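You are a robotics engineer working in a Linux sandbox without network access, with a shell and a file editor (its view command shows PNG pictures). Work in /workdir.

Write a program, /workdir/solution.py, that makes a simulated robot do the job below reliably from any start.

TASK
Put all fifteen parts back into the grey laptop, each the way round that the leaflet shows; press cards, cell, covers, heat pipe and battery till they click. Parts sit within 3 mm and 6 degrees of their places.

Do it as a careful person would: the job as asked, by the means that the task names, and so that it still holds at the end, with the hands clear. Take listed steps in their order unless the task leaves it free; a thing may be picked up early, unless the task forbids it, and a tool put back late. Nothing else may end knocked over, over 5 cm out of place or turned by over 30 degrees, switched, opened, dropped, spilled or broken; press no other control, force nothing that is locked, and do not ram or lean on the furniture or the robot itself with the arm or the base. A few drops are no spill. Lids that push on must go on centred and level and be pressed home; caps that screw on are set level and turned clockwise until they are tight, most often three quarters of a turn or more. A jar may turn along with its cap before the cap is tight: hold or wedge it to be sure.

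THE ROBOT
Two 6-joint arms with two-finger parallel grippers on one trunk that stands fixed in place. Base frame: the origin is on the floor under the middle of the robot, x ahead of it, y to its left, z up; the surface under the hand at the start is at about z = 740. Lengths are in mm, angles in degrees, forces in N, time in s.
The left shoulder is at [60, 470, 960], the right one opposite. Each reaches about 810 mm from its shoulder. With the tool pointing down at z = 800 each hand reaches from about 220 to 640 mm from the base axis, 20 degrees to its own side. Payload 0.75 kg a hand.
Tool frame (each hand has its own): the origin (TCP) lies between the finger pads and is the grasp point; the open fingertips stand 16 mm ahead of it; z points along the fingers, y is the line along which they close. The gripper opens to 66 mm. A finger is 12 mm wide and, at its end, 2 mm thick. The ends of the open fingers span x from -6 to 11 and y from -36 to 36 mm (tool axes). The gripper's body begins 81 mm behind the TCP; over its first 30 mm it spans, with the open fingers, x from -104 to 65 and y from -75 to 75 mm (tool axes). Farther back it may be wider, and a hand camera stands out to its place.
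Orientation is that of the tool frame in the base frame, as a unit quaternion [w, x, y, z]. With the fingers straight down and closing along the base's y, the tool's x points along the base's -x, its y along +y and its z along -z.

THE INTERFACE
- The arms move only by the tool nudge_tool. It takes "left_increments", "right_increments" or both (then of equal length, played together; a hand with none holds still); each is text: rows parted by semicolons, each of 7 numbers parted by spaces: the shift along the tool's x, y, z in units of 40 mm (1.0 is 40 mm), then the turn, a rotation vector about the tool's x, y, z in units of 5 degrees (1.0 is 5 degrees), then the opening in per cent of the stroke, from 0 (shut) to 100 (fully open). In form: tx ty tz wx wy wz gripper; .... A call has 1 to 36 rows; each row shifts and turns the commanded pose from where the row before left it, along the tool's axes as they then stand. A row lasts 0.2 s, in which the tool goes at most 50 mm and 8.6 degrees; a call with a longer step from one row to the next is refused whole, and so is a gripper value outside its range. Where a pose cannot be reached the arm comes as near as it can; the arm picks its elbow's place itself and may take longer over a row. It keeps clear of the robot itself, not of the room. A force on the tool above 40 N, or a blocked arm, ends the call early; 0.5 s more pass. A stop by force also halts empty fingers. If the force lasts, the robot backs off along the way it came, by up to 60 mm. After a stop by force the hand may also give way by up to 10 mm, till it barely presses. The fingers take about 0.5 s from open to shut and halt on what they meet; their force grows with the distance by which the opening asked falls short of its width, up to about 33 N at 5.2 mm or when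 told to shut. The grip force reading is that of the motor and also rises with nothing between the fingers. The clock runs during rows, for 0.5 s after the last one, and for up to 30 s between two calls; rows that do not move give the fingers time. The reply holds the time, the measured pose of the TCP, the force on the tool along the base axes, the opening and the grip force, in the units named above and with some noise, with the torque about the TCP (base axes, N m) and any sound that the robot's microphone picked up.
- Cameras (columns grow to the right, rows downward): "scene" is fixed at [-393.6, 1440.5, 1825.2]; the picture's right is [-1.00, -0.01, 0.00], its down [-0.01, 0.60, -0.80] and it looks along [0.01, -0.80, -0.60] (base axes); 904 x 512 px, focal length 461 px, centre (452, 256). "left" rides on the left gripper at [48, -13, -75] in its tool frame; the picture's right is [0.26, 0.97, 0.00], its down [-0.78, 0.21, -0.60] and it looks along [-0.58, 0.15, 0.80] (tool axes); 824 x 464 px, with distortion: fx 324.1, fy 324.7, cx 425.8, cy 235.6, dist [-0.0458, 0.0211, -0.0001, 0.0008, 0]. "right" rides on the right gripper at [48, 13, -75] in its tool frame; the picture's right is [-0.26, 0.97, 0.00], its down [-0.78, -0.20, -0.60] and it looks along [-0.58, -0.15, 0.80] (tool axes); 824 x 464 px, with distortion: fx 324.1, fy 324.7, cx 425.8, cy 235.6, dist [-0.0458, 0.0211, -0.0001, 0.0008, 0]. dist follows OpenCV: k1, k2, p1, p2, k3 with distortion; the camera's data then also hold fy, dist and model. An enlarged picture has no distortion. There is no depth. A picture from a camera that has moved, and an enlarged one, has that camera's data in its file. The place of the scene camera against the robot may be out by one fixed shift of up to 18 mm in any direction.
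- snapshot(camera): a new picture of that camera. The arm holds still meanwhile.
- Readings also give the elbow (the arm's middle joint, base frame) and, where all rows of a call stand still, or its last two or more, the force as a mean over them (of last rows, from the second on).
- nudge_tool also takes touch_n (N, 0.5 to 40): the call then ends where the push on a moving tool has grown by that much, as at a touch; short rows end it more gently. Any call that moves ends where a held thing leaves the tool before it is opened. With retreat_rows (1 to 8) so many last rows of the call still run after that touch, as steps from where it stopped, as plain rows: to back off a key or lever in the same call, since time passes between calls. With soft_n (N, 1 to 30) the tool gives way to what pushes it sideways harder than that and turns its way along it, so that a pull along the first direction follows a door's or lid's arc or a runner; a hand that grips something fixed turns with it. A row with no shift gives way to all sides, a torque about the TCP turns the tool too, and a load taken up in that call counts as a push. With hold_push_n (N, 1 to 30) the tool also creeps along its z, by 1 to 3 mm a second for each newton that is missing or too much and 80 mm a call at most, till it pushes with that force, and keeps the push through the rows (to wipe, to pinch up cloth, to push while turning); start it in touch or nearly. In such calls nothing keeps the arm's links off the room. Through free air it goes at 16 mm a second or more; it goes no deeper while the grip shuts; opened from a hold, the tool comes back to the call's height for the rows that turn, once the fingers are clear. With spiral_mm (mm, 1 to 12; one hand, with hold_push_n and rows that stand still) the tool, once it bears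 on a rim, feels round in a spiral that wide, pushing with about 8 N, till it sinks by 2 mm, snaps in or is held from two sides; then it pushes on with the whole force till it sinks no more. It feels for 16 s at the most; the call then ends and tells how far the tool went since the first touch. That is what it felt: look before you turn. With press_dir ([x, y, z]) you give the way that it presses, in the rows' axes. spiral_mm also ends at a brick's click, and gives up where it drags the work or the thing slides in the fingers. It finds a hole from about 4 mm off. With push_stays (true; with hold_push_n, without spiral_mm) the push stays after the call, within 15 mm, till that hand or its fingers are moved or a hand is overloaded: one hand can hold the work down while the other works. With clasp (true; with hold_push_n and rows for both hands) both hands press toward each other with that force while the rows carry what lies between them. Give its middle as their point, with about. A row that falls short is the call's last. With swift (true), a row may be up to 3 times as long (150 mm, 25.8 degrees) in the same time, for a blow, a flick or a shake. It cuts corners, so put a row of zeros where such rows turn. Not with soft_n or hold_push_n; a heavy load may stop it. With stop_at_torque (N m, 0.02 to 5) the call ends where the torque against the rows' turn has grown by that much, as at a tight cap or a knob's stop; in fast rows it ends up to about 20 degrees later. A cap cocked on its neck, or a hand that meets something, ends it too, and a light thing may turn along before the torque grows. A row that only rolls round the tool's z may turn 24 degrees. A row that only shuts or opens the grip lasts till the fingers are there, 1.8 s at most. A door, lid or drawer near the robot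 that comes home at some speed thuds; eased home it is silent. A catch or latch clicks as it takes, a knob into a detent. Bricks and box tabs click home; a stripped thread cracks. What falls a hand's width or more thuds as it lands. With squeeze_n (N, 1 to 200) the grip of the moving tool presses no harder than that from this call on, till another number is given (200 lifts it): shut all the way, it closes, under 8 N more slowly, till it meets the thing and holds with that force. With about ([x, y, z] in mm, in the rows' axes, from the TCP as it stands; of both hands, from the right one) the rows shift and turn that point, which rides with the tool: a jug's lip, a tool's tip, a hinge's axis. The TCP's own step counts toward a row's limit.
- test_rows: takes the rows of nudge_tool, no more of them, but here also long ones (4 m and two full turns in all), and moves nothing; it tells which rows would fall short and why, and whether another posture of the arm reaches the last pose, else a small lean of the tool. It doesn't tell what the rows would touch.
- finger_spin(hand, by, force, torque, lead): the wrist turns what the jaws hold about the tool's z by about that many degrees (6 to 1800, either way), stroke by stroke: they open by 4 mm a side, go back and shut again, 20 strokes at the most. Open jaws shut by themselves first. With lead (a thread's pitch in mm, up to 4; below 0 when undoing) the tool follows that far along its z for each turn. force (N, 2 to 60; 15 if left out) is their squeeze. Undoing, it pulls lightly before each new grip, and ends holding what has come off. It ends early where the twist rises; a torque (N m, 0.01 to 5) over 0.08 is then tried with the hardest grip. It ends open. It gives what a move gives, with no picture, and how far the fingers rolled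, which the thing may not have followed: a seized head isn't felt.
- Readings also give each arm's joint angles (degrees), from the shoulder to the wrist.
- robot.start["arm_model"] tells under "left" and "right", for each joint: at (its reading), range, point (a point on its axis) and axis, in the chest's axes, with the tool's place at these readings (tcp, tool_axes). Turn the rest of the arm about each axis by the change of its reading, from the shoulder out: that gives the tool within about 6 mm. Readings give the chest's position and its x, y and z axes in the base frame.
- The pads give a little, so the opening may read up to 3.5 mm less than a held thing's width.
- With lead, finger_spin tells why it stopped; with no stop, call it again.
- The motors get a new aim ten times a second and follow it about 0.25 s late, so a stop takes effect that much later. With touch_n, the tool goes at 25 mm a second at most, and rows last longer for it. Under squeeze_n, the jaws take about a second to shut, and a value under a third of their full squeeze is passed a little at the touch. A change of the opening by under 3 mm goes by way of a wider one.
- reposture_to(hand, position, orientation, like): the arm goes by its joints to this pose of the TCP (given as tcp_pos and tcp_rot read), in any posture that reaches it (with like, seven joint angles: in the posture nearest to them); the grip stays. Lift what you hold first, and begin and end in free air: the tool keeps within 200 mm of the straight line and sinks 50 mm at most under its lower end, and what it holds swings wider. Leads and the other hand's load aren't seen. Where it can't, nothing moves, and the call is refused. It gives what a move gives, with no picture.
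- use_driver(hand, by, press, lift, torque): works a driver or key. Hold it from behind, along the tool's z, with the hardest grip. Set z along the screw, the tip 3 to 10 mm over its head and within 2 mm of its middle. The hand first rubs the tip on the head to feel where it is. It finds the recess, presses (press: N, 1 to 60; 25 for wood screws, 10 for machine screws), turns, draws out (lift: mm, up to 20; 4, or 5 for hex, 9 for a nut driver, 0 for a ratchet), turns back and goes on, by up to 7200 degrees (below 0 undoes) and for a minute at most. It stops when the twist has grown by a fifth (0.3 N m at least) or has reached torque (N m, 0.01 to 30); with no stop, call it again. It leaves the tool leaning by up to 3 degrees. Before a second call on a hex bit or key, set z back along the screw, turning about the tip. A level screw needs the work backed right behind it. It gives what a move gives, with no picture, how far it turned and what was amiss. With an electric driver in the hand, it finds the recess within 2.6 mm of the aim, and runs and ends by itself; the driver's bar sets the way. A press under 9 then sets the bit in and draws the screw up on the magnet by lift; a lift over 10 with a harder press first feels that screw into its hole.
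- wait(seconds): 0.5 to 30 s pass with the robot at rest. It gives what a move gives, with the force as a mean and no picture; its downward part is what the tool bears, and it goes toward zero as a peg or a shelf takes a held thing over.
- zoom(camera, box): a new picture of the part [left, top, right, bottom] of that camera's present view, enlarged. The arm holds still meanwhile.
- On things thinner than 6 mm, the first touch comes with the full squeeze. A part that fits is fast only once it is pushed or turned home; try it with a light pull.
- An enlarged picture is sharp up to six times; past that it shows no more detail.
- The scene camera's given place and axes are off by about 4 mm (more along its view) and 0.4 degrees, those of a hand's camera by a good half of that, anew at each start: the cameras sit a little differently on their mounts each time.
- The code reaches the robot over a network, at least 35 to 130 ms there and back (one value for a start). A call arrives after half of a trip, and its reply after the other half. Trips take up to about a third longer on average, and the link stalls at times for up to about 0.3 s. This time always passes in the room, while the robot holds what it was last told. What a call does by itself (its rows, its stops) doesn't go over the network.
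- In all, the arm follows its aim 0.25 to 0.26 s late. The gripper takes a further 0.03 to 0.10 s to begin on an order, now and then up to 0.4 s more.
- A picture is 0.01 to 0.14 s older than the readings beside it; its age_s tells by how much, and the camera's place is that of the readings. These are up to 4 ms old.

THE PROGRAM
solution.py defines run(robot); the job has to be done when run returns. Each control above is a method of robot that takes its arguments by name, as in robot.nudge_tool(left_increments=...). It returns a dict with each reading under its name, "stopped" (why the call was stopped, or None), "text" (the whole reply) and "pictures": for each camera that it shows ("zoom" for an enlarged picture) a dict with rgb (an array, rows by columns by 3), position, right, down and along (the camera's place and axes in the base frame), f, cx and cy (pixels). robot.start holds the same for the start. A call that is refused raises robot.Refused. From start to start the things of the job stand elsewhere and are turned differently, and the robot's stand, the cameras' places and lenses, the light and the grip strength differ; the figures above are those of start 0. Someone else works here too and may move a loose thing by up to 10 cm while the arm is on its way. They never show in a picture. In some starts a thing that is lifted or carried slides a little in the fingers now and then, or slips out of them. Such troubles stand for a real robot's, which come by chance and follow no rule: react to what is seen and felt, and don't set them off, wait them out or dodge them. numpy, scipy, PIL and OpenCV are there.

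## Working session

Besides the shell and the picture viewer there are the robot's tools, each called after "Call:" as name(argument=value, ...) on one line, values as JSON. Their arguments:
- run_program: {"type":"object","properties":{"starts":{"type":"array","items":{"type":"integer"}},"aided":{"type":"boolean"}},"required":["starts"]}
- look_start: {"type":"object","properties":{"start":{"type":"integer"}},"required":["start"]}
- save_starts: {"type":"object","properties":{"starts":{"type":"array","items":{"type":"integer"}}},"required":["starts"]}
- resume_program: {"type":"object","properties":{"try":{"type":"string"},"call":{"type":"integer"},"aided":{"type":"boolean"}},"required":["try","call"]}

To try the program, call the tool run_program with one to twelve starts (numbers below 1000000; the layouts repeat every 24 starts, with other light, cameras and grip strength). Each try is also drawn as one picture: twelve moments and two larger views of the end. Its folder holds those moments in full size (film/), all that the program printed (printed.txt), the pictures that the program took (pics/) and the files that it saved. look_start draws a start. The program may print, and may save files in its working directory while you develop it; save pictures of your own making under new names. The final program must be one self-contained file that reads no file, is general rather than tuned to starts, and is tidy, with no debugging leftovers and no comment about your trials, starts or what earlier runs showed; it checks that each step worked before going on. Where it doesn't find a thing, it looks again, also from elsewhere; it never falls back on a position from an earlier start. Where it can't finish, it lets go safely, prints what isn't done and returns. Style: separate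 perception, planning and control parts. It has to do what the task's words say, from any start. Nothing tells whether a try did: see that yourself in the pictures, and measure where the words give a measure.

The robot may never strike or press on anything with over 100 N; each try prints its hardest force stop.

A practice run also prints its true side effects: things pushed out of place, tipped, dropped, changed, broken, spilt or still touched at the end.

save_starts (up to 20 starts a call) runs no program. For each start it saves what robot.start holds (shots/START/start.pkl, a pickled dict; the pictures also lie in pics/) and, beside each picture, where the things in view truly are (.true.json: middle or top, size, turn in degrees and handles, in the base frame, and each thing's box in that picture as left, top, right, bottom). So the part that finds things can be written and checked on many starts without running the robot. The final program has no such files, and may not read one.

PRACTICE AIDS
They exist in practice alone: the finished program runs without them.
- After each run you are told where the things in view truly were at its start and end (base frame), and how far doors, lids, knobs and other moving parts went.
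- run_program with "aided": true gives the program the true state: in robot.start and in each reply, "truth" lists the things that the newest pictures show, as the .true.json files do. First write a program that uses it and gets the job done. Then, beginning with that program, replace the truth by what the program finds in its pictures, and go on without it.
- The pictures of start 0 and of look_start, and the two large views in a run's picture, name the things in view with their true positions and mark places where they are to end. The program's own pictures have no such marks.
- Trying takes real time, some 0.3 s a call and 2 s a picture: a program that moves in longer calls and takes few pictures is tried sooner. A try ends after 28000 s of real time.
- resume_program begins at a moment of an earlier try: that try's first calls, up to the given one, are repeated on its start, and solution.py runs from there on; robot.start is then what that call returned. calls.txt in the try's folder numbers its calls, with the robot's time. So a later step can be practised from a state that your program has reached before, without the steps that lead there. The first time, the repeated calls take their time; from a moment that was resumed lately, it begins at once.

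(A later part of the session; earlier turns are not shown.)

View /workdir/runs/003_start1/pics/000_scene.png

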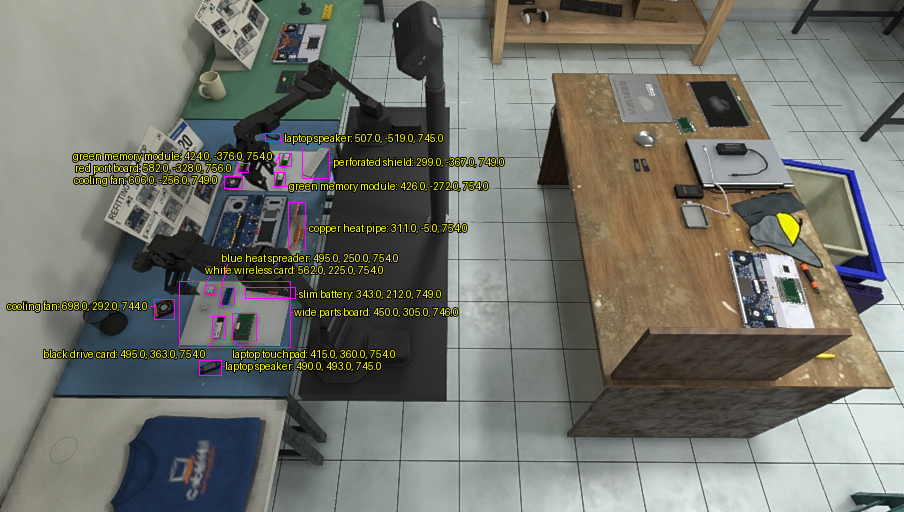

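View /workdir/runs/003_start1/pics/000_right.png

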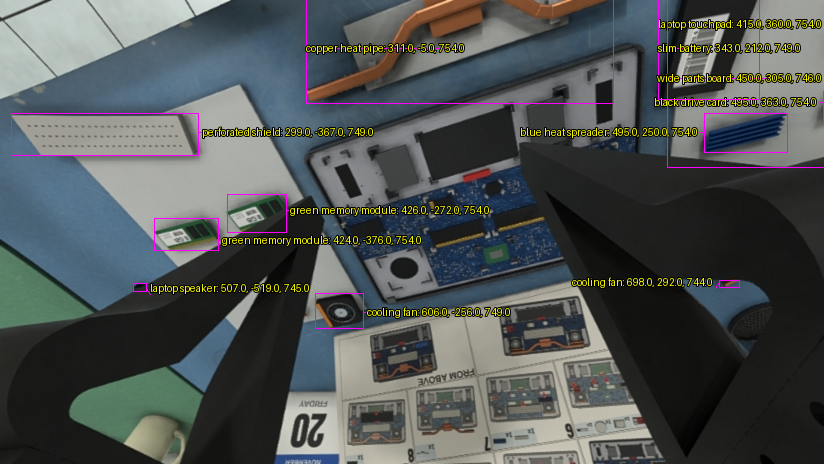

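View /workdir/runs/003_start1/pics/000_left.png

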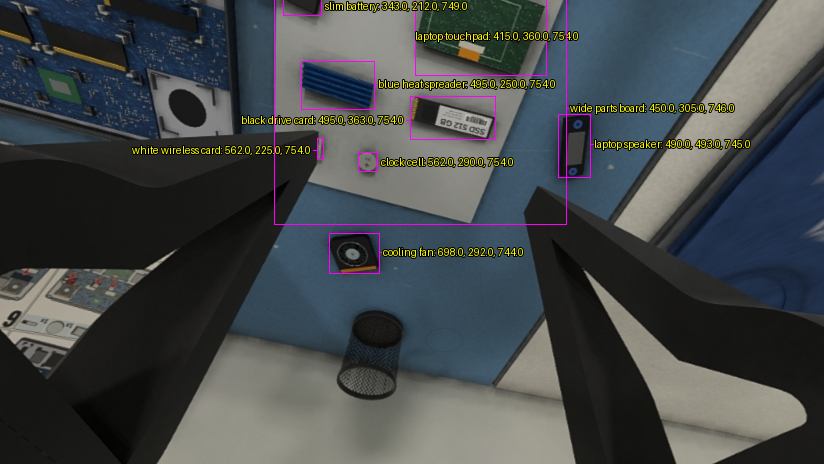

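```bash
mkdir -p /workdir/dev && cd /workdir && cat > dev/base.py <<'EOF'
import numpy as np, cv2, json, pickle, time
from scipy.spatial.transform import Rotation as Rot

DOWN = np.array([[-1., 0, 0], [0, 1, 0], [0, 0, -1]])
def qmat(q): return Rot.from_quat([q[1], q[2], q[3], q[0]]).as_matrix()
def rz(a): return Rot.from_euler('z', a, degrees=True).as_matrix()
def ry(a): return Rot.from_euler('y', a, degrees=True).as_matrix()
def rx(a): return Rot.from_euler('x', a, degrees=True).as_matrix()

class Arm:
    def __init__(s, robot, hand, st):
        s.robot, s.hand, s.st = robot, hand, st
        s.p = np.array(st['r'][hand + '_tcp_pos']); s.R = qmat(st['r'][hand + '_tcp_rot']); s.g = 100
    def meas(s):
        r = s.st['r']; return np.array(r[s.hand + '_tcp_pos']), qmat(r[s.hand + '_tcp_rot'])
    def rows(s, p0, R0, p, R, g, step=40, turn=8):
        rv = Rot.from_matrix(R0.T @ R).as_rotvec(degrees=True)
        n = int(max(1, np.ceil(np.linalg.norm(p - p0) / step), np.ceil(np.linalg.norm(rv) / turn)))
        out = []; Rc = R0
        for i in range(n):
            t = Rc.T @ (p - p0) / n / 40
            out.append(list(t) + list(rv / n / 5) + [g])
            Rc = Rc @ Rot.from_rotvec(rv / n, degrees=True).as_matrix()
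        return out
    def send(s, rows, **kw):
        txt = '; '.join(' '.join('%.5f' % v for v in r) for r in rows)
        r = s.robot.nudge_tool(**{s.hand + '_increments': txt}, **kw)
        s.st['r'] = r
        return r
    def move(s, p, R=None, g=None, step=40, turn=8, **kw):
        p = np.array(p, float); R = s.R if R is None else R; g = s.g if g is None else g
        rows = s.rows(s.p, s.R, p, R, g, step, turn)
        for i in range(0, len(rows), 36):
            r = s.send(rows[i:i + 36], **kw)
        s.p, s.R, s.g = p, R, g
        pm, Rm = s.meas()
        print(s.hand, 'cmd', p.round(1), 'meas-cmd', (pm - p).round(1), Rot.from_matrix(Rm @ R.T).as_rotvec(degrees=True).round(2), 'F', r[s.hand + '_ft_force'], 'J', r[s.hand + '_joint angles'], r['stopped'], 't', r['time_s'])
        return r
EOF
cat > dev/e1.py <<'EOF'
def run(robot):
    st = {'r': robot.start}
    print(robot.start.get('truth'))
    R = Arm(robot, 'right', st); L = Arm(robot, 'left', st)
    r = R.move([430, -20, 980], DOWN @ ry(-30))
    print(r['text']); print(r.keys()); print(list(r['pictures'].keys()))
    r = robot.snapshot(camera='right'); print(r['text'])
    r = R.move([480, -20, 930], ry(-25) @ DOWN)
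    r = robot.snapshot(camera='right')
    r = robot.zoom(camera='right', box=[200, 100, 620, 340]); print(r['text']); print({k: v for k, v in r['pictures']['zoom'].items() if k != 'rgb'})
    r = R.move([400, -20, 900], ry(20) @ DOWN)
    r = robot.snapshot(camera='right')
    r = robot.zoom(camera='right', box=[250, 0, 600, 200])
EOF
cat dev/base.py dev/e1.py > solution.py
```

```text
(no output)
```

Call:
run_program(starts=[0], aided=true)

```text
start 0: the program ran to its end; ended at 5 s after 8 calls; force stops 0; side effects: none; picture: runs/004_start0/film.png
truly, at the start (base frame, mm): laptop touchpad middle [382.0, 434.0, 754.0], turned -91.0 degrees; laptop speaker middle [297.0, 396.0, 750.0], turned 62.0 degrees; laptop speaker middle [657.0, -291.0, 745.0], turned -160.0 degrees; cooling fan middle [700.0, 305.0, 744.0], turned 60.0 degrees; cooling fan middle [536.0, -216.0, 749.0], turned -114.0 degrees; green memory module middle [373.0, -244.0, 754.0], turned -85.0 degrees; green memory module middle [378.0, -347.0, 754.0], turned -89.0 degrees; black drive card middle [462.0, 435.0, 754.0], turned -89.0 degrees; white wireless card middle [527.0, 296.0, 754.0], turned -91.0 degrees; clock cell middle [528.0, 361.0, 754.0], turned -91.0 degrees; red port board middle [533.0, -288.0, 756.0], turned -84.0 degrees; copper heat pipe middle [266.0, -1.0, 754.0], turned -86.0 degrees; blue heat spreader middle [460.0, 322.0, 754.0], turned -93.0 degrees; perforated shield middle [268.0, -264.0, 749.0], turned 80.0 degrees; slim battery middle [306.0, 293.0, 749.0], turned 164.0 degrees; wide parts board middle [416.0, 378.0, 746.0], turned -91.0 degrees
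truly, at the end (base frame, mm): laptop touchpad middle [382.0, 434.0, 754.0], turned -91.0 degrees; laptop speaker middle [297.0, 396.0, 750.0], turned 62.0 degrees; laptop speaker middle [657.0, -291.0, 745.0], turned -160.0 degrees; cooling fan middle [700.0, 305.0, 744.0], turned 60.0 degrees; cooling fan middle [536.0, -216.0, 749.0], turned -114.0 degrees; green memory module middle [373.0, -244.0, 754.0], turned -85.0 degrees; green memory module middle [378.0, -347.0, 754.0], turned -89.0 degrees; black drive card middle [462.0, 435.0, 754.0], turned -89.0 degrees; white wireless card middle [527.0, 296.0, 754.0], turned -91.0 degrees; clock cell middle [528.0, 361.0, 754.0], turned -91.0 degrees; copper heat pipe middle [266.0, -1.0, 754.0], turned -86.0 degrees; blue heat spreader middle [460.0, 322.0, 754.0], turned -93.0 degrees; perforated shield middle [268.0, -264.0, 749.0], turned 80.0 degrees; slim battery middle [306.0, 293.0, 749.0], turned 164.0 degrees; grey laptop middle [448.0, 30.0, 750.0], turned -90.0 degrees; wide parts board middle [416.0, 378.0, 746.0], turned -91.0 degrees
spreader', 'centre': [460.0, 322.0, 754.0], 'size': [66.0, 22.0, 5.0], 'yaw': -93.0, 'tilt': 0, 'foot_top_z': [752.0, 757.0]}, {'name': 'perforated shield', 'centre': [268.0, -264.0, 749.0], 'size': [160.0, 40.0, 8.0], 'yaw': 80.0, 'tilt': 0, 'foot_top_z': [745.0, 753.0]}, {'name': 'slim battery', 'centre': [306.0, 293.0, 749.0], 'size': [196.0, 56.0, 9.0], 'yaw': 164.0, 'tilt': 0, 'foot_top_z': [745.0, 754.0]}, {'name': 'wide parts board', 'centre': [416.0, 378.0, 746.0], 'size': [236.0, 320.0, 12.0], 'yaw': -91.0, 'tilt': 0, 'foot_top_z': [740.0, 752.0]}]
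right cmd [430. -20. 980.] meas-cmd [ -0.7  -1.5 -14.8] [-1.2   1.29  0.04] F [15.0, 23.7, 2.2] J [58.8, 37.3, 0.0, 56.9, -26.1, 72.8, 63.4] None t 1.4
time_s: 1.4
left_tcp_pos: [421.9, 396.4, 972.6]
left_tcp_rot: [-0.004, 0.002, 1.0, 0.003]
left_ft_force: [1.2, -0.3, 0.4]
left_ft_torque: [-0.12, 0.03, -0.02]
left_finger_gap: 66.1
left_grip_force: 0.1
left_joint angles: [11.6, 4.4, 0.0, 101.4, -0.2, 74.7, 11.4]
left_elbow: [141.6, 452.8, 1255.1]
right_tcp_pos: [429.3, -21.5, 965.2]
right_tcp_rot: [0.248, -0.003, 0.969, -0.01]
right_ft_force: [15.0, 23.7, 2.2]
right_ft_torque: [-0.23, 0.25, -0.13]
right_finger_gap: 66.0
right_grip_force: 0.0
right_joint angles: [58.8, 37.3, 0.0, 56.9, -26.1, 72.8, 63.4]
right_elbow: [179.2, -274.0, 1164.7]
right joints allow a turn about the tool's z of: [110.0, -230.0]
chest position: [-0.1, -0.0, 960.1]
chest axes: [[1.0, 0.0, 0.0], [0.0, 1.0, 0.0], [0.0, 0.0, 1.0]]
dict_keys(['stopped', 'text', 'time_s', 'left_tcp_pos', 'left_tcp_rot', 'left_ft_force', 'left_ft_torque', 'left_finger_gap', 'left_grip_force', 'left_joint angles', 'left_elbow', 'right_tcp_pos', 'right_tcp_rot', 'right_ft_force', 'right_ft_torque', 'right_finger_gap', 'right_grip_force', 'right_joint angles', 'right_elbow', "right joints allow a turn about the tool's z of", 'chest position', 'chest axes', 'truth', 'pictures'])
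[]
taken
right cmd [480. -20. 930.] meas-cmd [-3.4 -0.1  7.6] [ 0.67 -0.29  0.15] F [-15.8, -22.1, -4.7] J [53.5, 45.9, 0.0, 45.7, -20.6, 73.3, 56.8] None t 2.6
1.88 times; it has an f, cx and cy of its own
{'position': array([401.6,  -8. , 984.2]), 'right': array([0.2297, 0.9657, 0.1216]), 'down': array([ 0.4487, -0.2159,  0.8673]), 'along': array([ 0.8636, -0.1446, -0.4829]), 'f': 608.7, 'cx': 443.4, 'cy': 259.9, 'age_s': 0.021}
right cmd [400. -20. 900.] meas-cmd [30.4 -1.6 15.9] [  0.47 -18.28   0.03] F [-12.4, -13.6, -1.0] J [49.9, 60.5, 0.0, 17.9, 1.6, 102.4, 50.1] None t 4.3
```

```bash
cd /workdir; ls -R runs/004_start0; cat runs/004_start0/calls.txt | cut -c1-250; cat runs/004_start0/pics/*.true.json | head -c 100; grep -l "grey laptop" -r runs/004_start0
```

```text
runs/004_start0:
calls.txt
film
film.png
pics
printed.txt
solution.py

runs/004_start0/film:
00_0s.png
01_0s.png
02_0s.png
03_0s.png
04_0s.png
05_0s.png
06_5s.png
07_5s.png
08_5s.png
09_5s.png
10_5s.png
11_5s.png

runs/004_start0/pics:
000_left.json
000_left.png
000_right.json
000_right.png
000_scene.json
000_scene.png
002_right.json
002_right.png
004_right.json
004_right.png
005_zoom.json
005_zoom.png
007_right.json
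007_right.png
008_zoom.json
008_zoom.png
1 1.4 s nudge_tool
2 1.6 s snapshot
3 2.6 s nudge_tool
4 2.7 s snapshot
5 2.9 s zoom
6 4.3 s nudge_tool
7 4.4 s snapshot
8 4.6 s zoomcat: 'runs/004_start0/pics/*.true.json': No such file or directory
```

View /workdir/runs/004_start0/film.png

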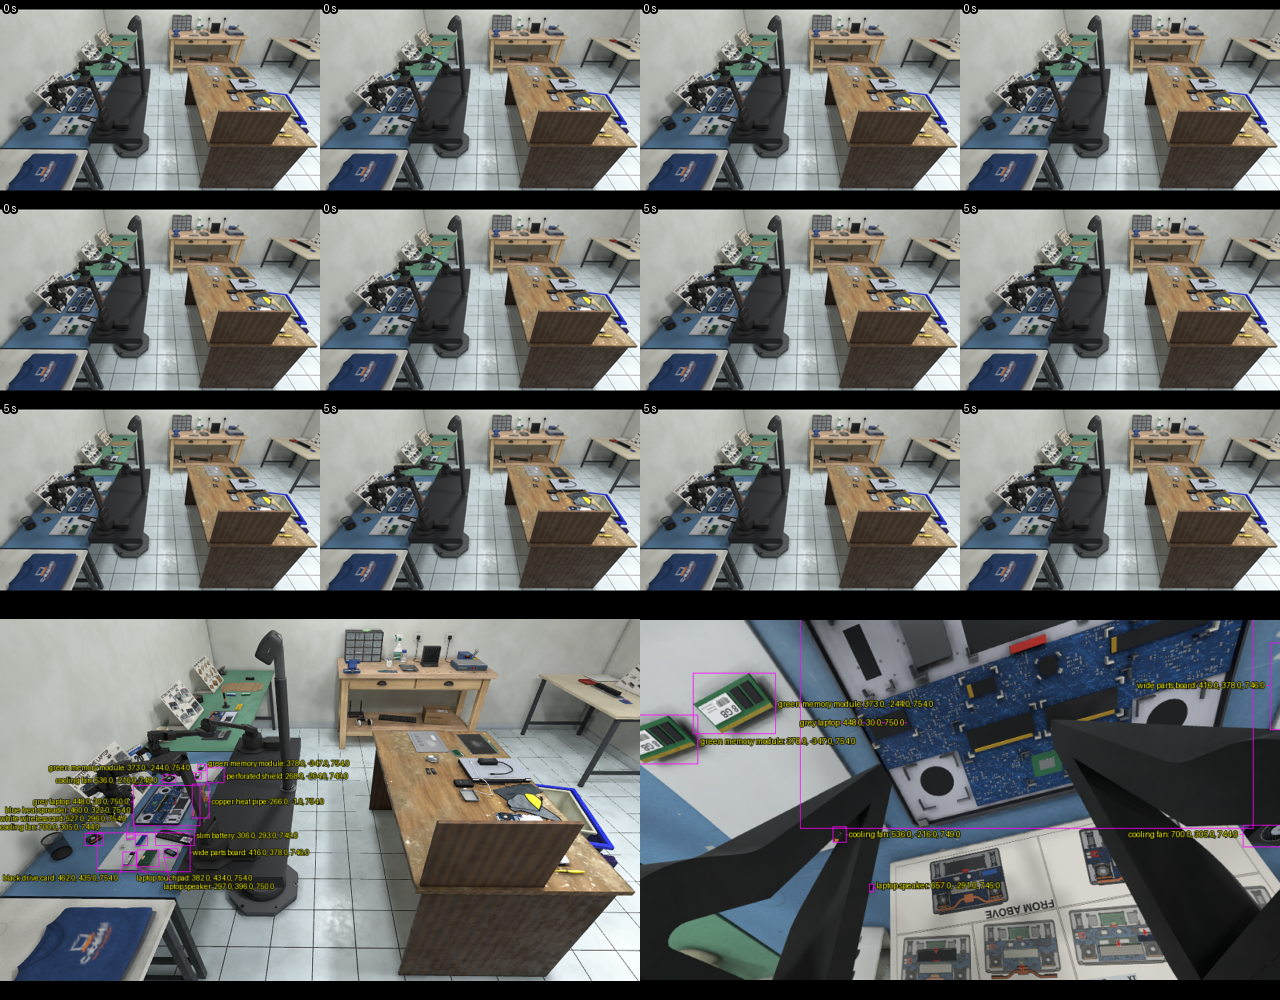

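View /workdir/runs/004_start0/pics/004_right.png

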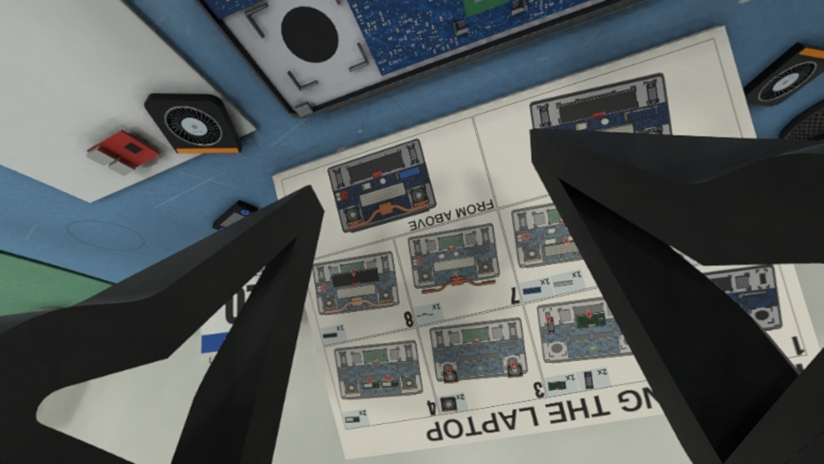

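View /workdir/runs/004_start0/pics/005_zoom.png

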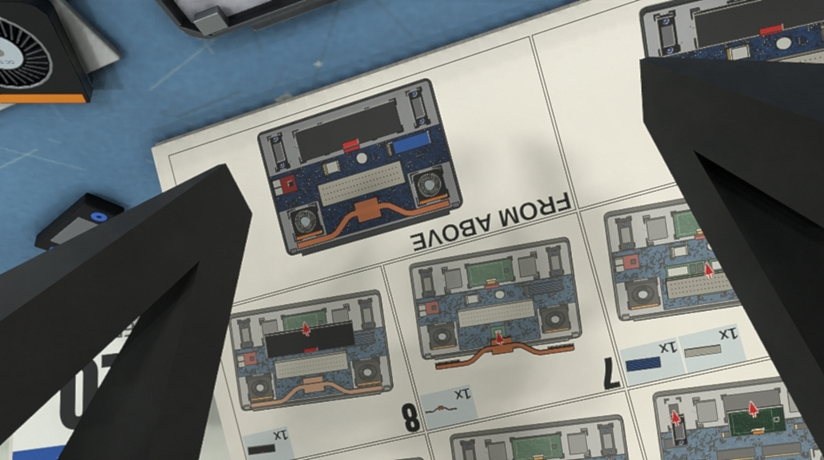

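View /workdir/runs/004_start0/pics/008_zoom.png

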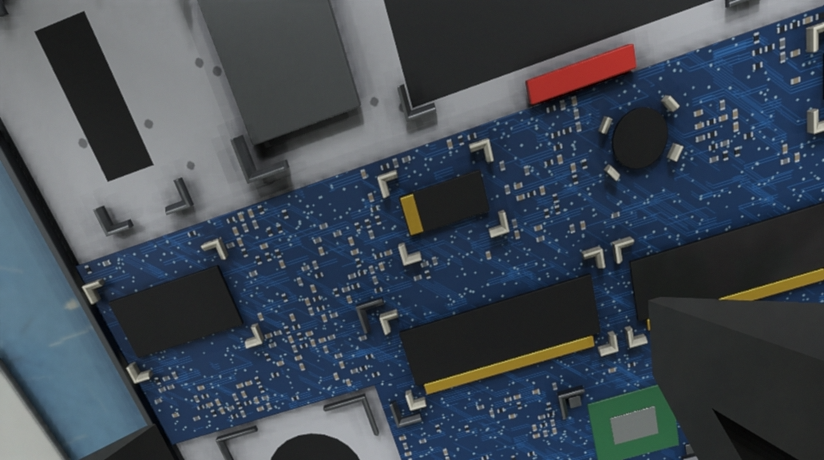

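```bash
cd /workdir && cat > dev/e2.py <<'EOF'
def project(pic, P):
    d = np.array(P, float) - pic['position']
    x, y, z = d @ pic['right'], d @ pic['down'], d @ pic['along']
    return pic['cx'] + pic['f'] * x / z, pic['cy'] + pic['f'] * y / z
def run(robot):
    st = {'r': robot.start}
    R = Arm(robot, 'right', st); L = Arm(robot, 'left', st)
    for y in (-70, 20, 110):
        R.move([470, y, 1000], ry(-50) @ DOWN)
        r = robot.snapshot(camera='right')
        for b in ([290, 20, 550, 166], [290, 120, 550, 266], [290, 220, 550, 366]):
            robot.zoom(camera='right', box=b)
EOF
cat dev/base.py dev/e2.py > solution.py
```

```text
(no output)
```

Call:
run_program(starts=[0])

```text
start 0: the program ran to its end; ended at 6 s after 15 calls; force stops 0; side effects: none; picture: runs/005_start0/film.png
truly, at the start (base frame, mm): laptop touchpad middle [382.0, 434.0, 754.0], turned -91.0 degrees; laptop speaker middle [297.0, 396.0, 750.0], turned 62.0 degrees; laptop speaker middle [657.0, -291.0, 745.0], turned -160.0 degrees; cooling fan middle [700.0, 305.0, 744.0], turned 60.0 degrees; cooling fan middle [536.0, -216.0, 749.0], turned -114.0 degrees; green memory module middle [373.0, -244.0, 754.0], turned -85.0 degrees; green memory module middle [378.0, -347.0, 754.0], turned -89.0 degrees; black drive card middle [462.0, 435.0, 754.0], turned -89.0 degrees; white wireless card middle [527.0, 296.0, 754.0], turned -91.0 degrees; clock cell middle [528.0, 361.0, 754.0], turned -91.0 degrees; red port board middle [533.0, -288.0, 756.0], turned -84.0 degrees; copper heat pipe middle [266.0, -1.0, 754.0], turned -86.0 degrees; blue heat spreader middle [460.0, 322.0, 754.0], turned -93.0 degrees; perforated shield middle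 [268.0, -264.0, 749.0], turned 80.0 degrees; slim battery middle [306.0, 293.0, 749.0], turned 164.0 degrees; wide parts board middle [416.0, 378.0, 746.0], turned -91.0 degrees
truly, at the end (base frame, mm): laptop touchpad middle [382.0, 434.0, 754.0], turned -91.0 degrees; laptop speaker middle [297.0, 396.0, 750.0], turned 62.0 degrees; laptop speaker middle [657.0, -291.0, 745.0], turned -160.0 degrees; cooling fan middle [700.0, 305.0, 744.0], turned 60.0 degrees; cooling fan middle [536.0, -216.0, 749.0], turned -114.0 degrees; green memory module middle [373.0, -244.0, 754.0], turned -85.0 degrees; green memory module middle [378.0, -347.0, 754.0], turned -89.0 degrees; black drive card middle [462.0, 435.0, 754.0], turned -89.0 degrees; white wireless card middle [527.0, 296.0, 754.0], turned -91.0 degrees; clock cell middle [528.0, 361.0, 754.0], turned -91.0 degrees; copper heat pipe middle [266.0, -1.0, 754.0], turned -86.0 degrees; blue heat spreader middle [460.0, 322.0, 754.0], turned -93.0 degrees; perforated shield middle [268.0, -264.0, 749.0], turned 80.0 degrees; slim battery middle [306.0, 293.0, 749.0], turned 164.0 degrees; wide parts board middle [416.0, 378.0, 746.0], turned -91.0 degrees; grey laptop middle [448.0, 30.0, 750.0], turned -90.0 degrees
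right cmd [ 470.  -70. 1000.] meas-cmd [ -2.7   1.4 -13.1] [-0.82  1.07 -0.13] F [10.8, 18.4, -0.7] J [57.5, 27.1, 0.0, 78.6, -50.7, 56.1, 80.1] None t 2.1
right cmd [ 470.   20. 1000.] meas-cmd [-1.4 -2.3  6.9] [ 0.46 -0.41  0.09] F [-11.0, -22.8, -4.5] J [62.4, 43.3, 0.0, 47.4, -47.0, 68.3, 72.3] None t 3.8
right cmd [ 470.  110. 1000.] meas-cmd [  0.8 -59.    6.7] [ 0.51 -0.57 -0.01] F [-5.2, -12.1, 0.3] J [63.7, 60.0, 0.0, 15.4, -44.4, 80.0, 62.0] None t 5.5
```

```bash
cd /workdir && cat > dev/mont.py <<'EOF'
import sys, cv2, numpy as np
# usage: mont.py out cols scale rot files...
out, cols, scale, rot = sys.argv[1], int(sys.argv[2]), float(sys.argv[3]), int(sys.argv[4])
ims = []
for f in sys.argv[5:]:
    im = cv2.imread(f)
    if rot: im = cv2.rotate(im, cv2.ROTATE_180)
    im = cv2.resize(im, None, fx=scale, fy=scale, interpolation=cv2.INTER_AREA if scale < 1 else cv2.INTER_CUBIC)
    cv2.putText(im, f.split('/')[-1][:-4], (3, 14), 0, 0.45, (0, 255, 255), 1)
    ims.append(im)
h = max(i.shape[0] for i in ims); w = max(i.shape[1] for i in ims)
rows = (len(ims) + cols - 1) // cols
M = np.zeros((rows * h, cols * w, 3), np.uint8)
for k, im in enumerate(ims):
    M[k // cols * h:k // cols * h + im.shape[0], k % cols * w:k % cols * w + im.shape[1]] = im
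cv2.imwrite(out, M)
EOF
ls runs/005_start0/pics/*.png; cd runs/005_start0/pics; python3 /workdir/dev/mont.py /tmp/m.png 2 1 1 005_zoom.png 010_zoom.png 004_zoom.png 009_zoom.png 003_zoom.png 008_zoom.png
```

```text
runs/005_start0/pics/000_left.png
runs/005_start0/pics/000_right.png
runs/005_start0/pics/000_scene.png
runs/005_start0/pics/002_right.png
runs/005_start0/pics/003_zoom.png
runs/005_start0/pics/004_zoom.png
runs/005_start0/pics/005_zoom.png
runs/005_start0/pics/007_right.png
runs/005_start0/pics/008_zoom.png
runs/005_start0/pics/009_zoom.png
runs/005_start0/pics/010_zoom.png
runs/005_start0/pics/013_right.png
runs/005_start0/pics/014_zoom.png
runs/005_start0/pics/015_zoom.png
runs/005_start0/pics/016_zoom.png
```

View /tmp/m.png

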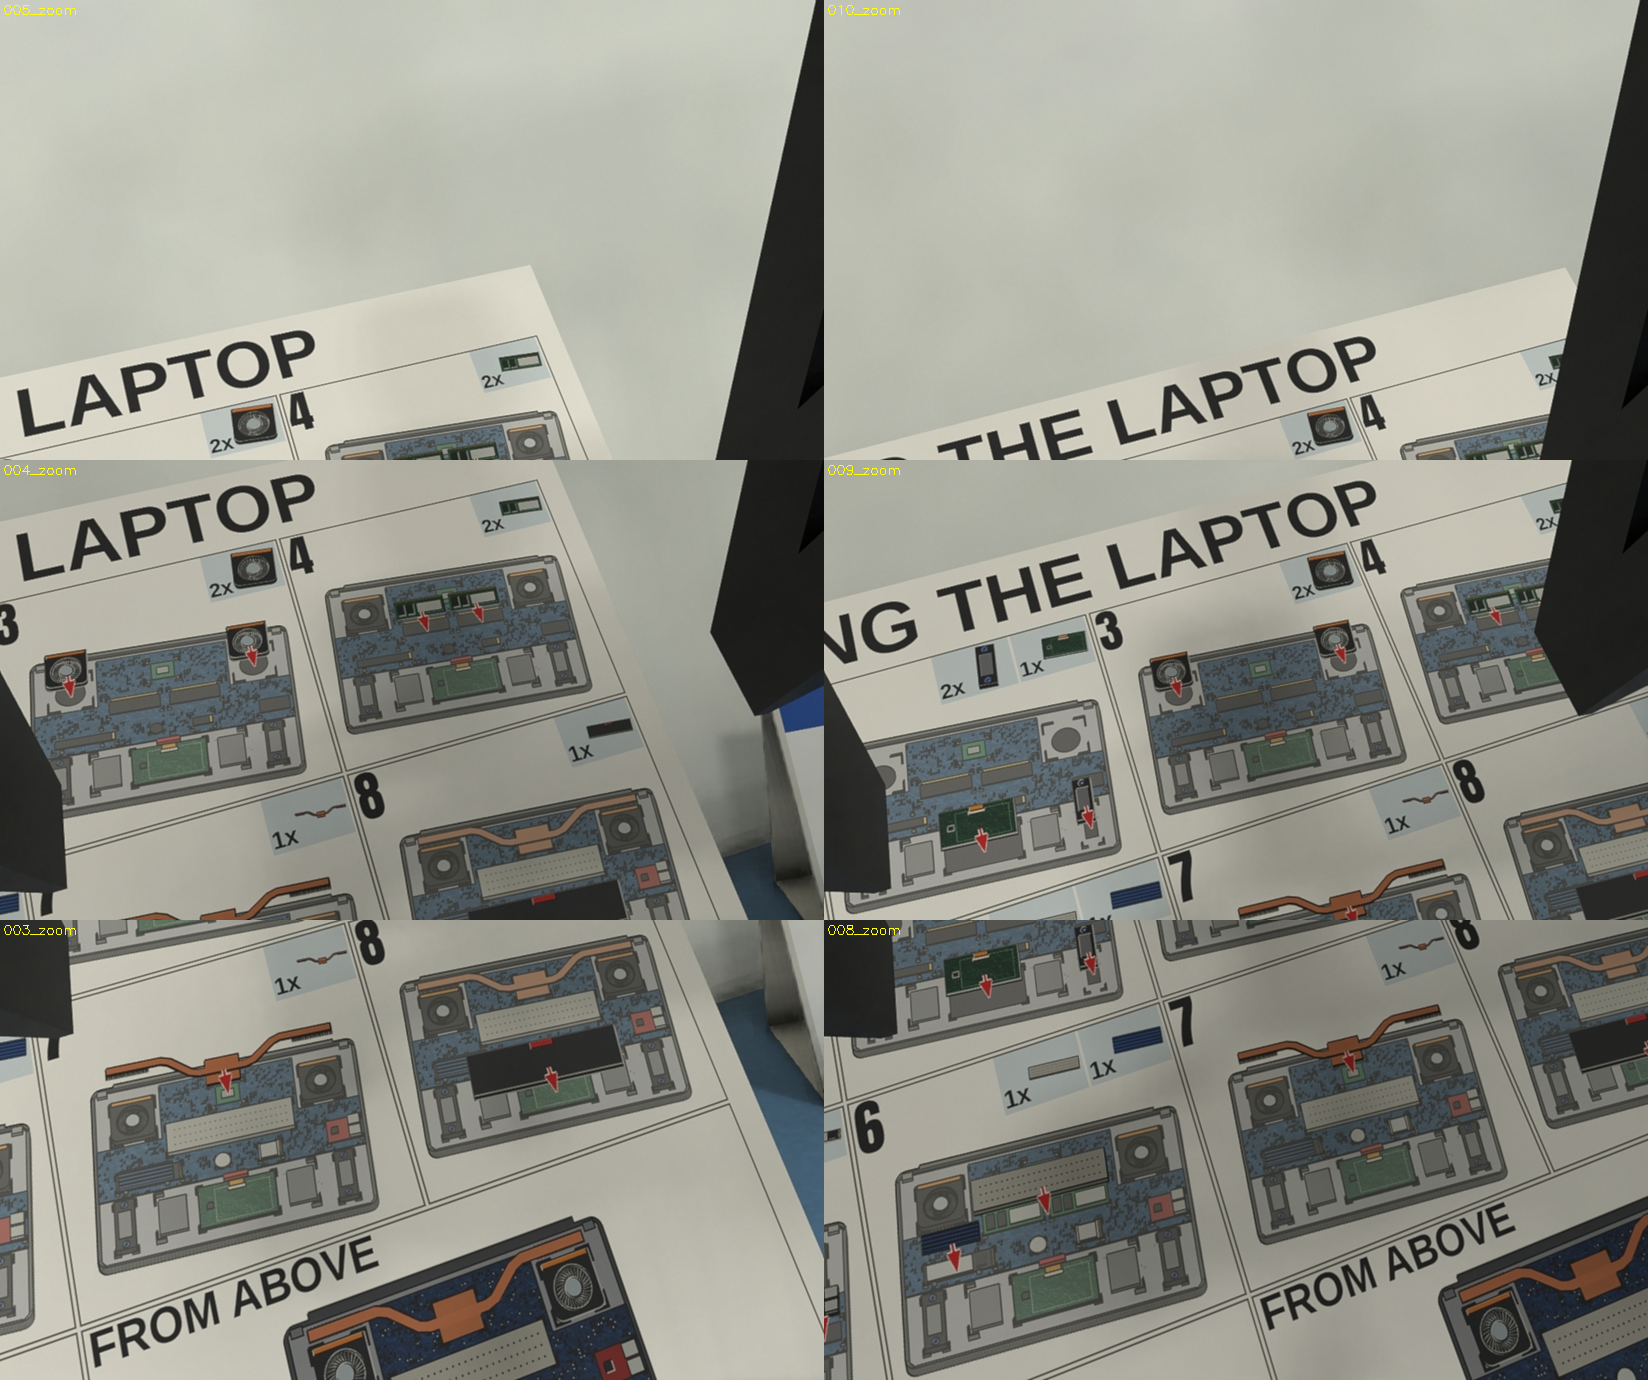

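```bash
cd /workdir && cat > dev/ortho_scene.py <<'EOF'
import pickle, numpy as np, cv2, sys
def warp(pic, x0=150, x1=900, y0=-700, y1=750, res=2.0, z=750):
    xs = np.arange(x1, x0, -res); ys = np.arange(y1, y0, -res)
    X, Y = np.meshgrid(xs, ys, indexing='ij')
    P = np.stack([X, Y, np.full_like(X, z)], -1) - pic['position']
    x, y, zz = P @ pic['right'], P @ pic['down'], P @ pic['along']
    u = pic['cx'] + pic['f'] * x / zz; v = pic['cy'] + pic['f'] * y / zz
    return cv2.remap(pic['rgb'][..., ::-1].copy(), u.astype('f4'), v.astype('f4'), cv2.INTER_CUBIC)
ims = []
for s in range(24):
    d = pickle.load(open(f'shots/{s}/start.pkl', 'rb'))
    im = warp(d['pictures']['scene'], res=2.7)
    cv2.putText(im, str(s), (3, 20), 0, 0.7, (0, 255, 255), 2)
    ims.append(im)
for k in range(2):
    cv2.imwrite(f'/tmp/sc{k}.png', np.vstack([np.hstack(ims[k*12+i*3:k*12+i*3+3]) for i in range(4)]))
EOF
python3 dev/ortho_scene.py
```

```text
(no output)
```

View /tmp/sc0.png

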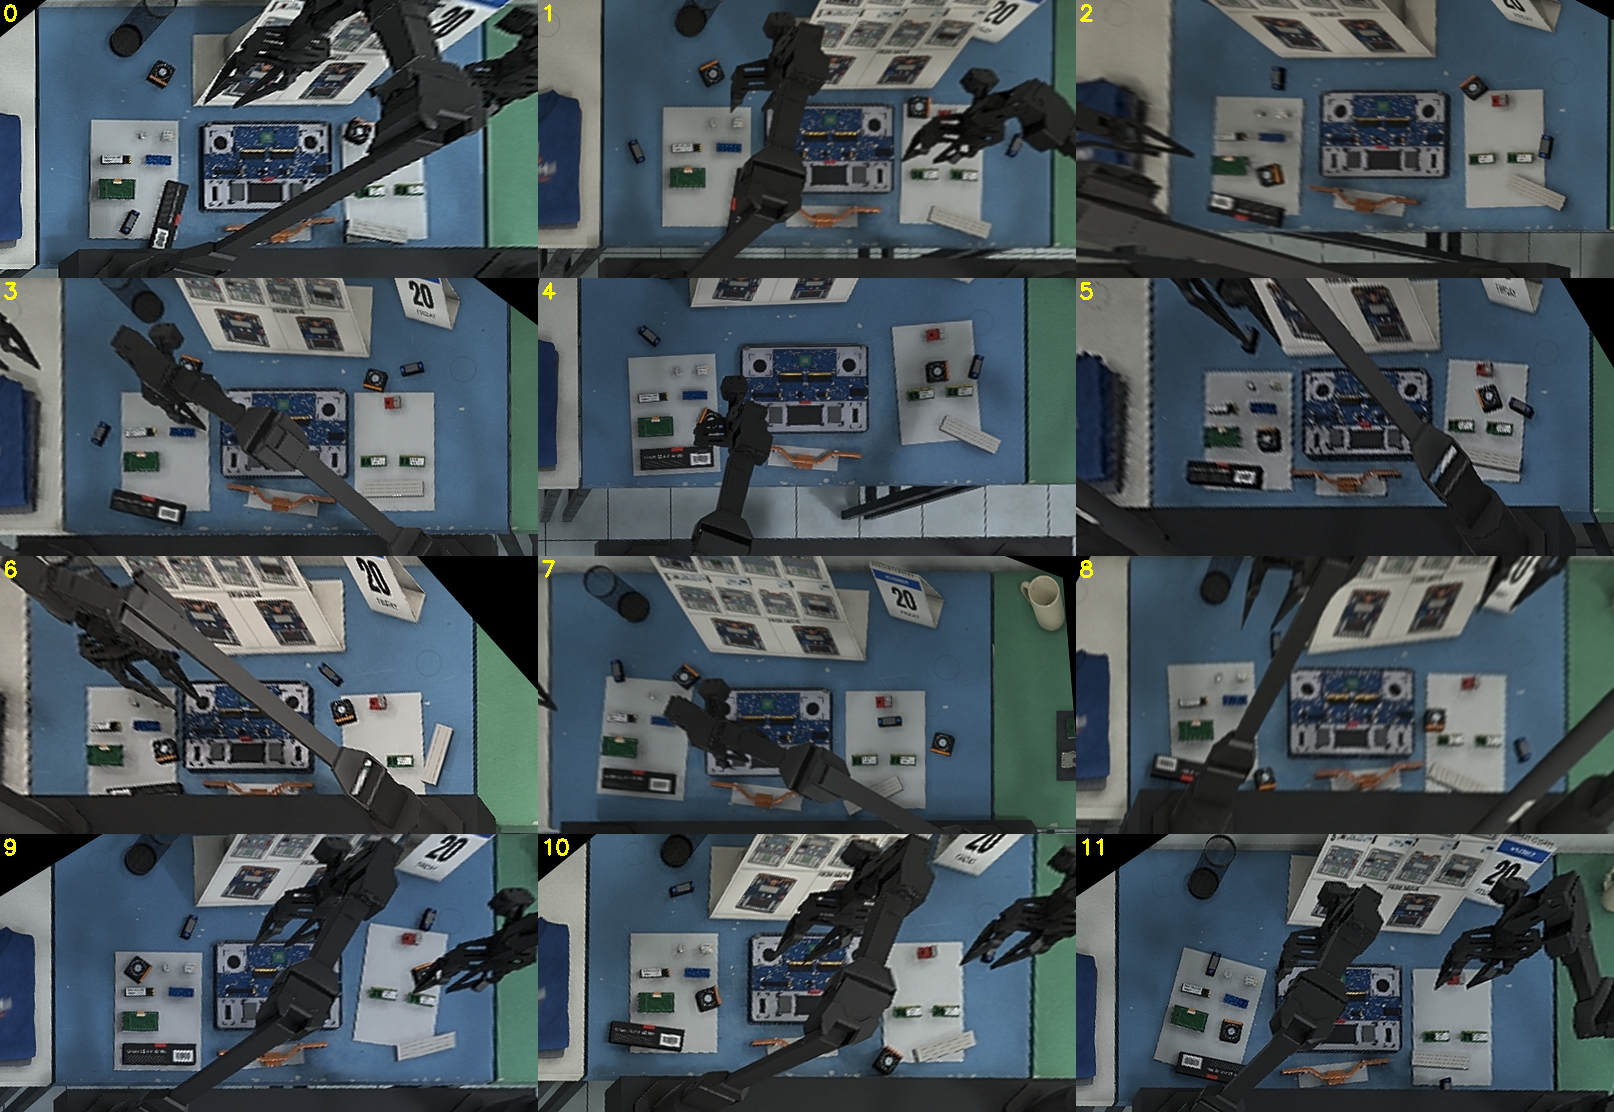

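View /tmp/sc1.png

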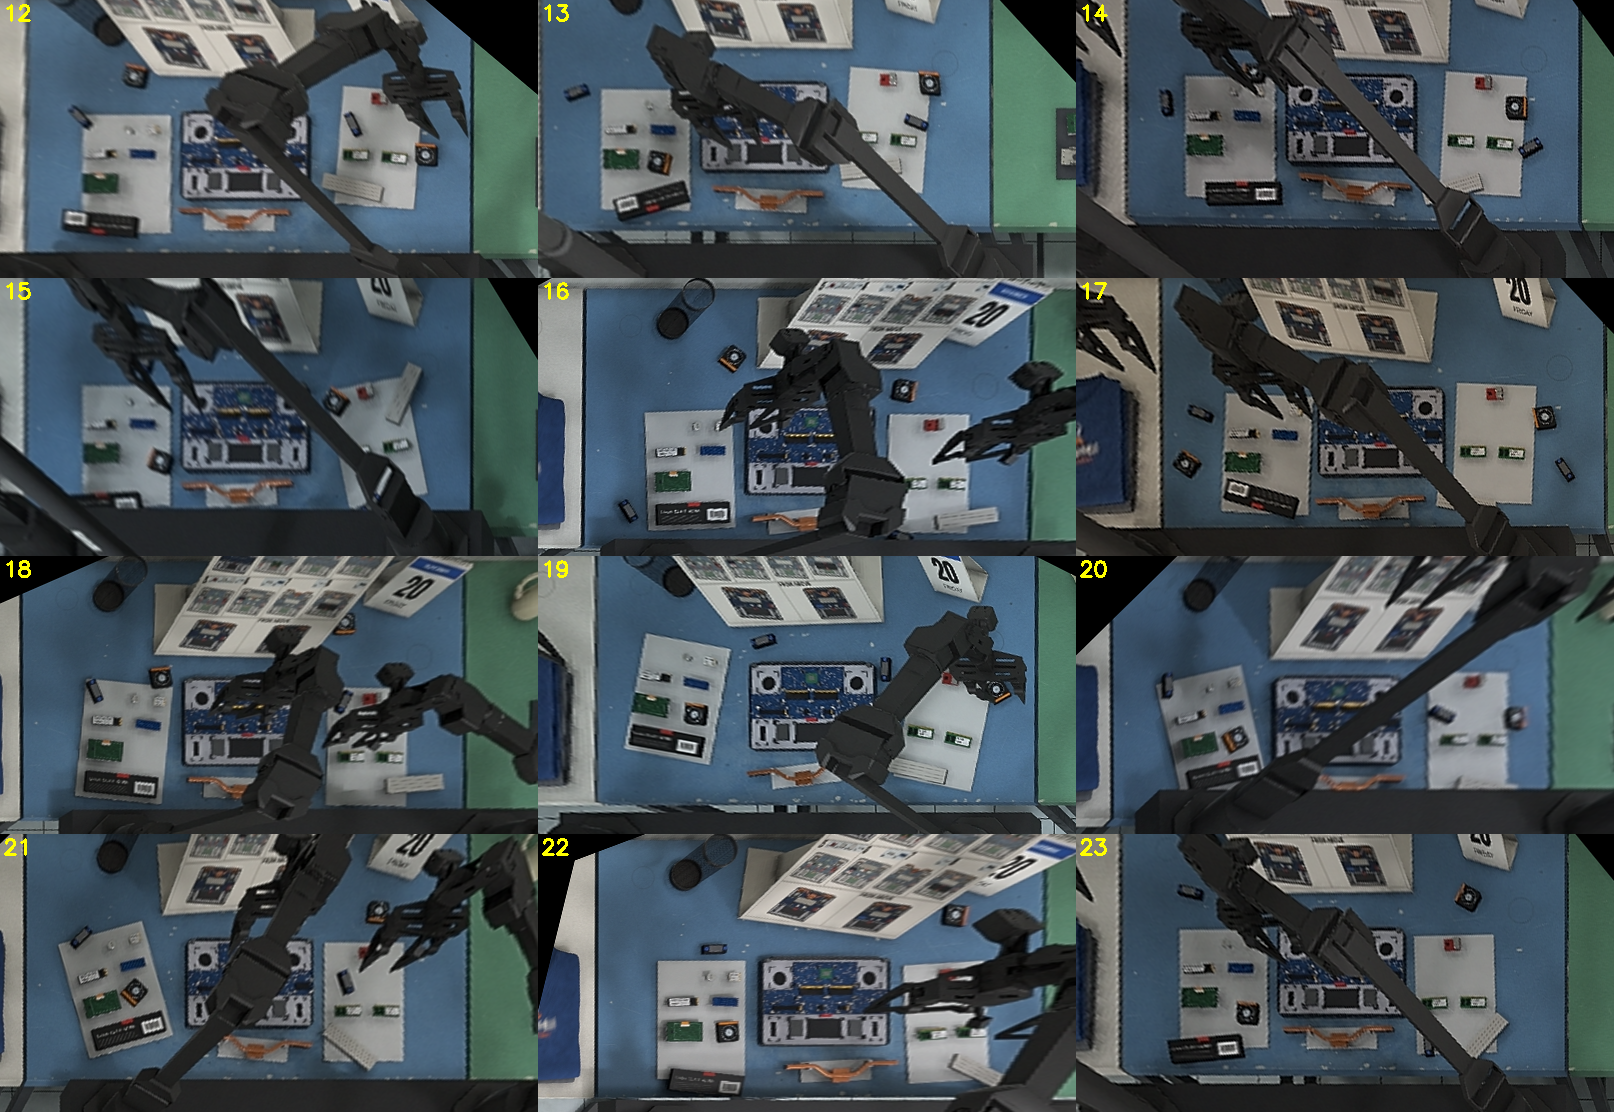

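```bash
cd /workdir && cat > dev/kin.py <<'EOF'
UPPER, UPPER_BEND, FORE, HAND = 305.94, 11.31, 300.0, 199.8
SIDE = {'left': -1.0, 'right': 1.0}
SHOULDER = {'left': np.array([60., 470., 960.]), 'right': np.array([60., -470., 960.])}
Q_LO = np.array([-175., -104, 2, -175, -105, -175]); Q_HI = np.array([175., 70, 178, 175, 126, 175])
def six(j): return np.array([j[0], j[1], j[3], j[4], j[5], j[6]], float)
def fk(hand, q):
    s = SIDE[hand]
    A = rz(s * q[0])
    elbow = SHOULDER[hand] + A @ ry(q[1] + UPPER_BEND) @ [0, 0, UPPER]
    B = A @ ry(q[1] + q[2])
    wrist = elbow + B @ [0, 0, FORE]
    R = B @ rz(s * q[3]) @ ry(q[4]) @ rz(s * q[5])
    return wrist + R[:, 2] * HAND, R
def ik(hand, p, R, near=None):
    s = SIDE[hand]
    w = p - R[:, 2] * HAND - SHOULDER[hand]
    d = np.linalg.norm(w)
    c = (d * d - UPPER ** 2 - FORE ** 2) / (2 * UPPER * FORE)
    if abs(c) > 1: return None
    bend = np.arccos(c)
    q0 = s * np.degrees(np.arctan2(w[1], w[0]))
    q1 = np.degrees(np.arctan2(np.hypot(w[0], w[1]), w[2]) - np.arctan2(FORE * np.sin(bend), UPPER + FORE * c)) - UPPER_BEND
    q2 = np.degrees(bend) + UPPER_BEND
    M = (rz(s * q0) @ ry(q1 + q2)).T @ R
    q3 = s * np.degrees(np.arctan2(M[1, 2], M[0, 2])); q4 = np.degrees(np.arccos(np.clip(M[2, 2], -1, 1))); q5 = s * np.degrees(np.arctan2(M[2, 1], -M[2, 0]))
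    return np.array([q0, q1, q2, q3, q4, q5])
EOF
cat > /tmp/t.py <<'EOF'
exec(open('dev/base.py').read()); exec(open('dev/kin.py').read())
np.set_printoptions(suppress=True, precision=2, linewidth=200)
for s in range(0,24,3):
    d = pickle.load(open(f'shots/{s}/start.pkl', 'rb'))
    for h in ('left', 'right'):
        q = six(d['arm_model'][h]['at']); p, R = fk(h, q)
        pm, Rm = np.array(d[h + '_tcp_pos']), qmat(d[h + '_tcp_rot'])
        pic = d['pictures'][h]
        Rc = np.array([pic['right'], pic['down'], pic['along']]).T
        print(s, h, p - pm, Rot.from_matrix(R @ Rm.T).as_rotvec(degrees=True), ik(h, pm, Rm) - q, '| cam', R.T @ (pic['position'] - pm), (R.T @ Rc).T.ravel().round(3).tolist())
EOF
python3 /tmp/t.py
```

```text
0 left [ 0.2  -0.04 -0.02] [-0.04  0.08  0.03] [ 0.03 -0.08  0.1  -0.06 -0.08  0.02] | cam [ 48.35 -13.42 -75.2 ] [0.258, 0.966, 0.001, -0.775, 0.207, -0.598, -0.578, 0.153, 0.802]
0 right [ 0.3   0.31 -0.38] [-0.02 -0.02  0.11] [-0.   -0.2   0.3   0.03 -0.11  0.11] | cam [ 47.95  12.17 -74.79] [-0.256, 0.967, 0.0, -0.775, -0.205, -0.598, -0.578, -0.153, 0.802]
3 left [ 0.18 -0.2  -0.06] [-0.01  0.08 -0.02] [ 0.   -0.1   0.12 -0.04 -0.09  0.02] | cam [ 46.93 -12.92 -75.12] [0.256, 0.967, -0.0, -0.775, 0.205, -0.598, -0.578, 0.153, 0.802]
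3 right [-0.04  0.51 -0.39] [-0.06  0.11  0.11] [-0.01 -0.26  0.39 -0.06 -0.24  0.09] | cam [ 47.12  12.4  -74.9 ] [-0.258, 0.966, -0.001, -0.775, -0.207, -0.598, -0.578, -0.153, 0.802]
6 left [ 0.22 -0.26 -0.13] [-0.06  0.07 -0.02] [ 0.04 -0.08  0.05 -0.08  0.    0.07] | cam [ 47.06 -13.44 -74.94] [0.257, 0.966, -0.001, -0.775, 0.205, -0.598, -0.578, 0.154, 0.802]
6 right [ 0.21  0.4  -0.27] [0.02 0.06 0.02] [ 0.03 -0.13  0.17 -0.06 -0.05  0.05] | cam [ 47.05  12.29 -74.75] [-0.257, 0.966, -0.001, -0.775, -0.207, -0.598, -0.578, -0.152, 0.802]
9 left [ 0.2  -0.11  0.  ] [ 0.09  0.05 -0.07] [-0.03 -0.11  0.14  0.06 -0.12  0.04] | cam [ 47.1  -13.08 -75.18] [0.255, 0.967, 0.001, -0.775, 0.205, -0.597, -0.578, 0.152, 0.802]
9 right [ 0.13  0.43 -0.08] [-0.05  0.04 -0.02] [-0.01 -0.17  0.25 -0.01 -0.15 -0.03] | cam [ 47.21  12.35 -74.73] [-0.258, 0.966, 0.001, -0.775, -0.207, -0.598, -0.577, -0.155, 0.802]
12 left [ 0.22  0.06 -0.07] [-0.01  0.06  0.02] [ 0.02 -0.08  0.08 -0.02 -0.06  0.  ] | cam [ 47.21 -12.93 -75.11] [0.256, 0.967, 0.002, -0.775, 0.206, -0.597, -0.577, 0.151, 0.803]
12 right [ 0.23  0.05 -0.24] [0.08 0.13 0.08] [-0.01 -0.14  0.13 -0.03 -0.14  0.09] | cam [ 47.42  12.52 -74.6 ] [-0.258, 0.966, 0.002, -0.775, -0.206, -0.597, -0.577, -0.155, 0.802]
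15 left [0.21 0.04 0.02] [-0.02  0.1  -0.01] [ 0.03 -0.1   0.1  -0.03 -0.1   0.05] | cam [ 48.3  -13.29 -75.26] [0.256, 0.967, -0.001, -0.775, 0.205, -0.597, -0.577, 0.154, 0.802]
15 right [ 0.    0.49 -0.39] [ 0.05 -0.06  0.02] [-0.04 -0.06  0.04  0.04  0.09 -0.02] | cam [ 48.18  12.52 -74.84] [-0.257, 0.966, -0.002, -0.775, -0.208, -0.596, -0.577, -0.152, 0.803]
18 left [ 0.09 -0.33  0.19] [-0.09  0.11  0.  ] [ 0.03 -0.07  0.12 -0.13 -0.11  0.06] | cam [ 48.37 -12.05 -75.17] [0.257, 0.966, -0.0, -0.775, 0.206, -0.598, -0.578, 0.154, 0.802]
18 right [ 0.01  0.04 -0.44] [-0.01  0.03  0.07] [ 0.01 -0.03 -0.03 -0.02  0.04  0.07] | cam [ 48.29  13.19 -74.79] [-0.257, 0.966, -0.001, -0.775, -0.206, -0.598, -0.578, -0.153, 0.802]
21 left [ 0.34 -0.25  0.01] [-0.08  0.07 -0.05] [ 0.07 -0.09  0.09 -0.11 -0.02  0.12] | cam [ 47.01 -12.49 -75.02] [0.257, 0.966, 0.002, -0.775, 0.207, -0.597, -0.578, 0.152, 0.802]
21 right [ 0.09  0.19 -0.47] [-0.03  0.01  0.04] [-0.   -0.12  0.13  0.   -0.04  0.04] | cam [ 47.03  12.59 -74.67] [-0.257, 0.967, 0.002, -0.775, -0.205, -0.598, -0.578, -0.155, 0.802]
```

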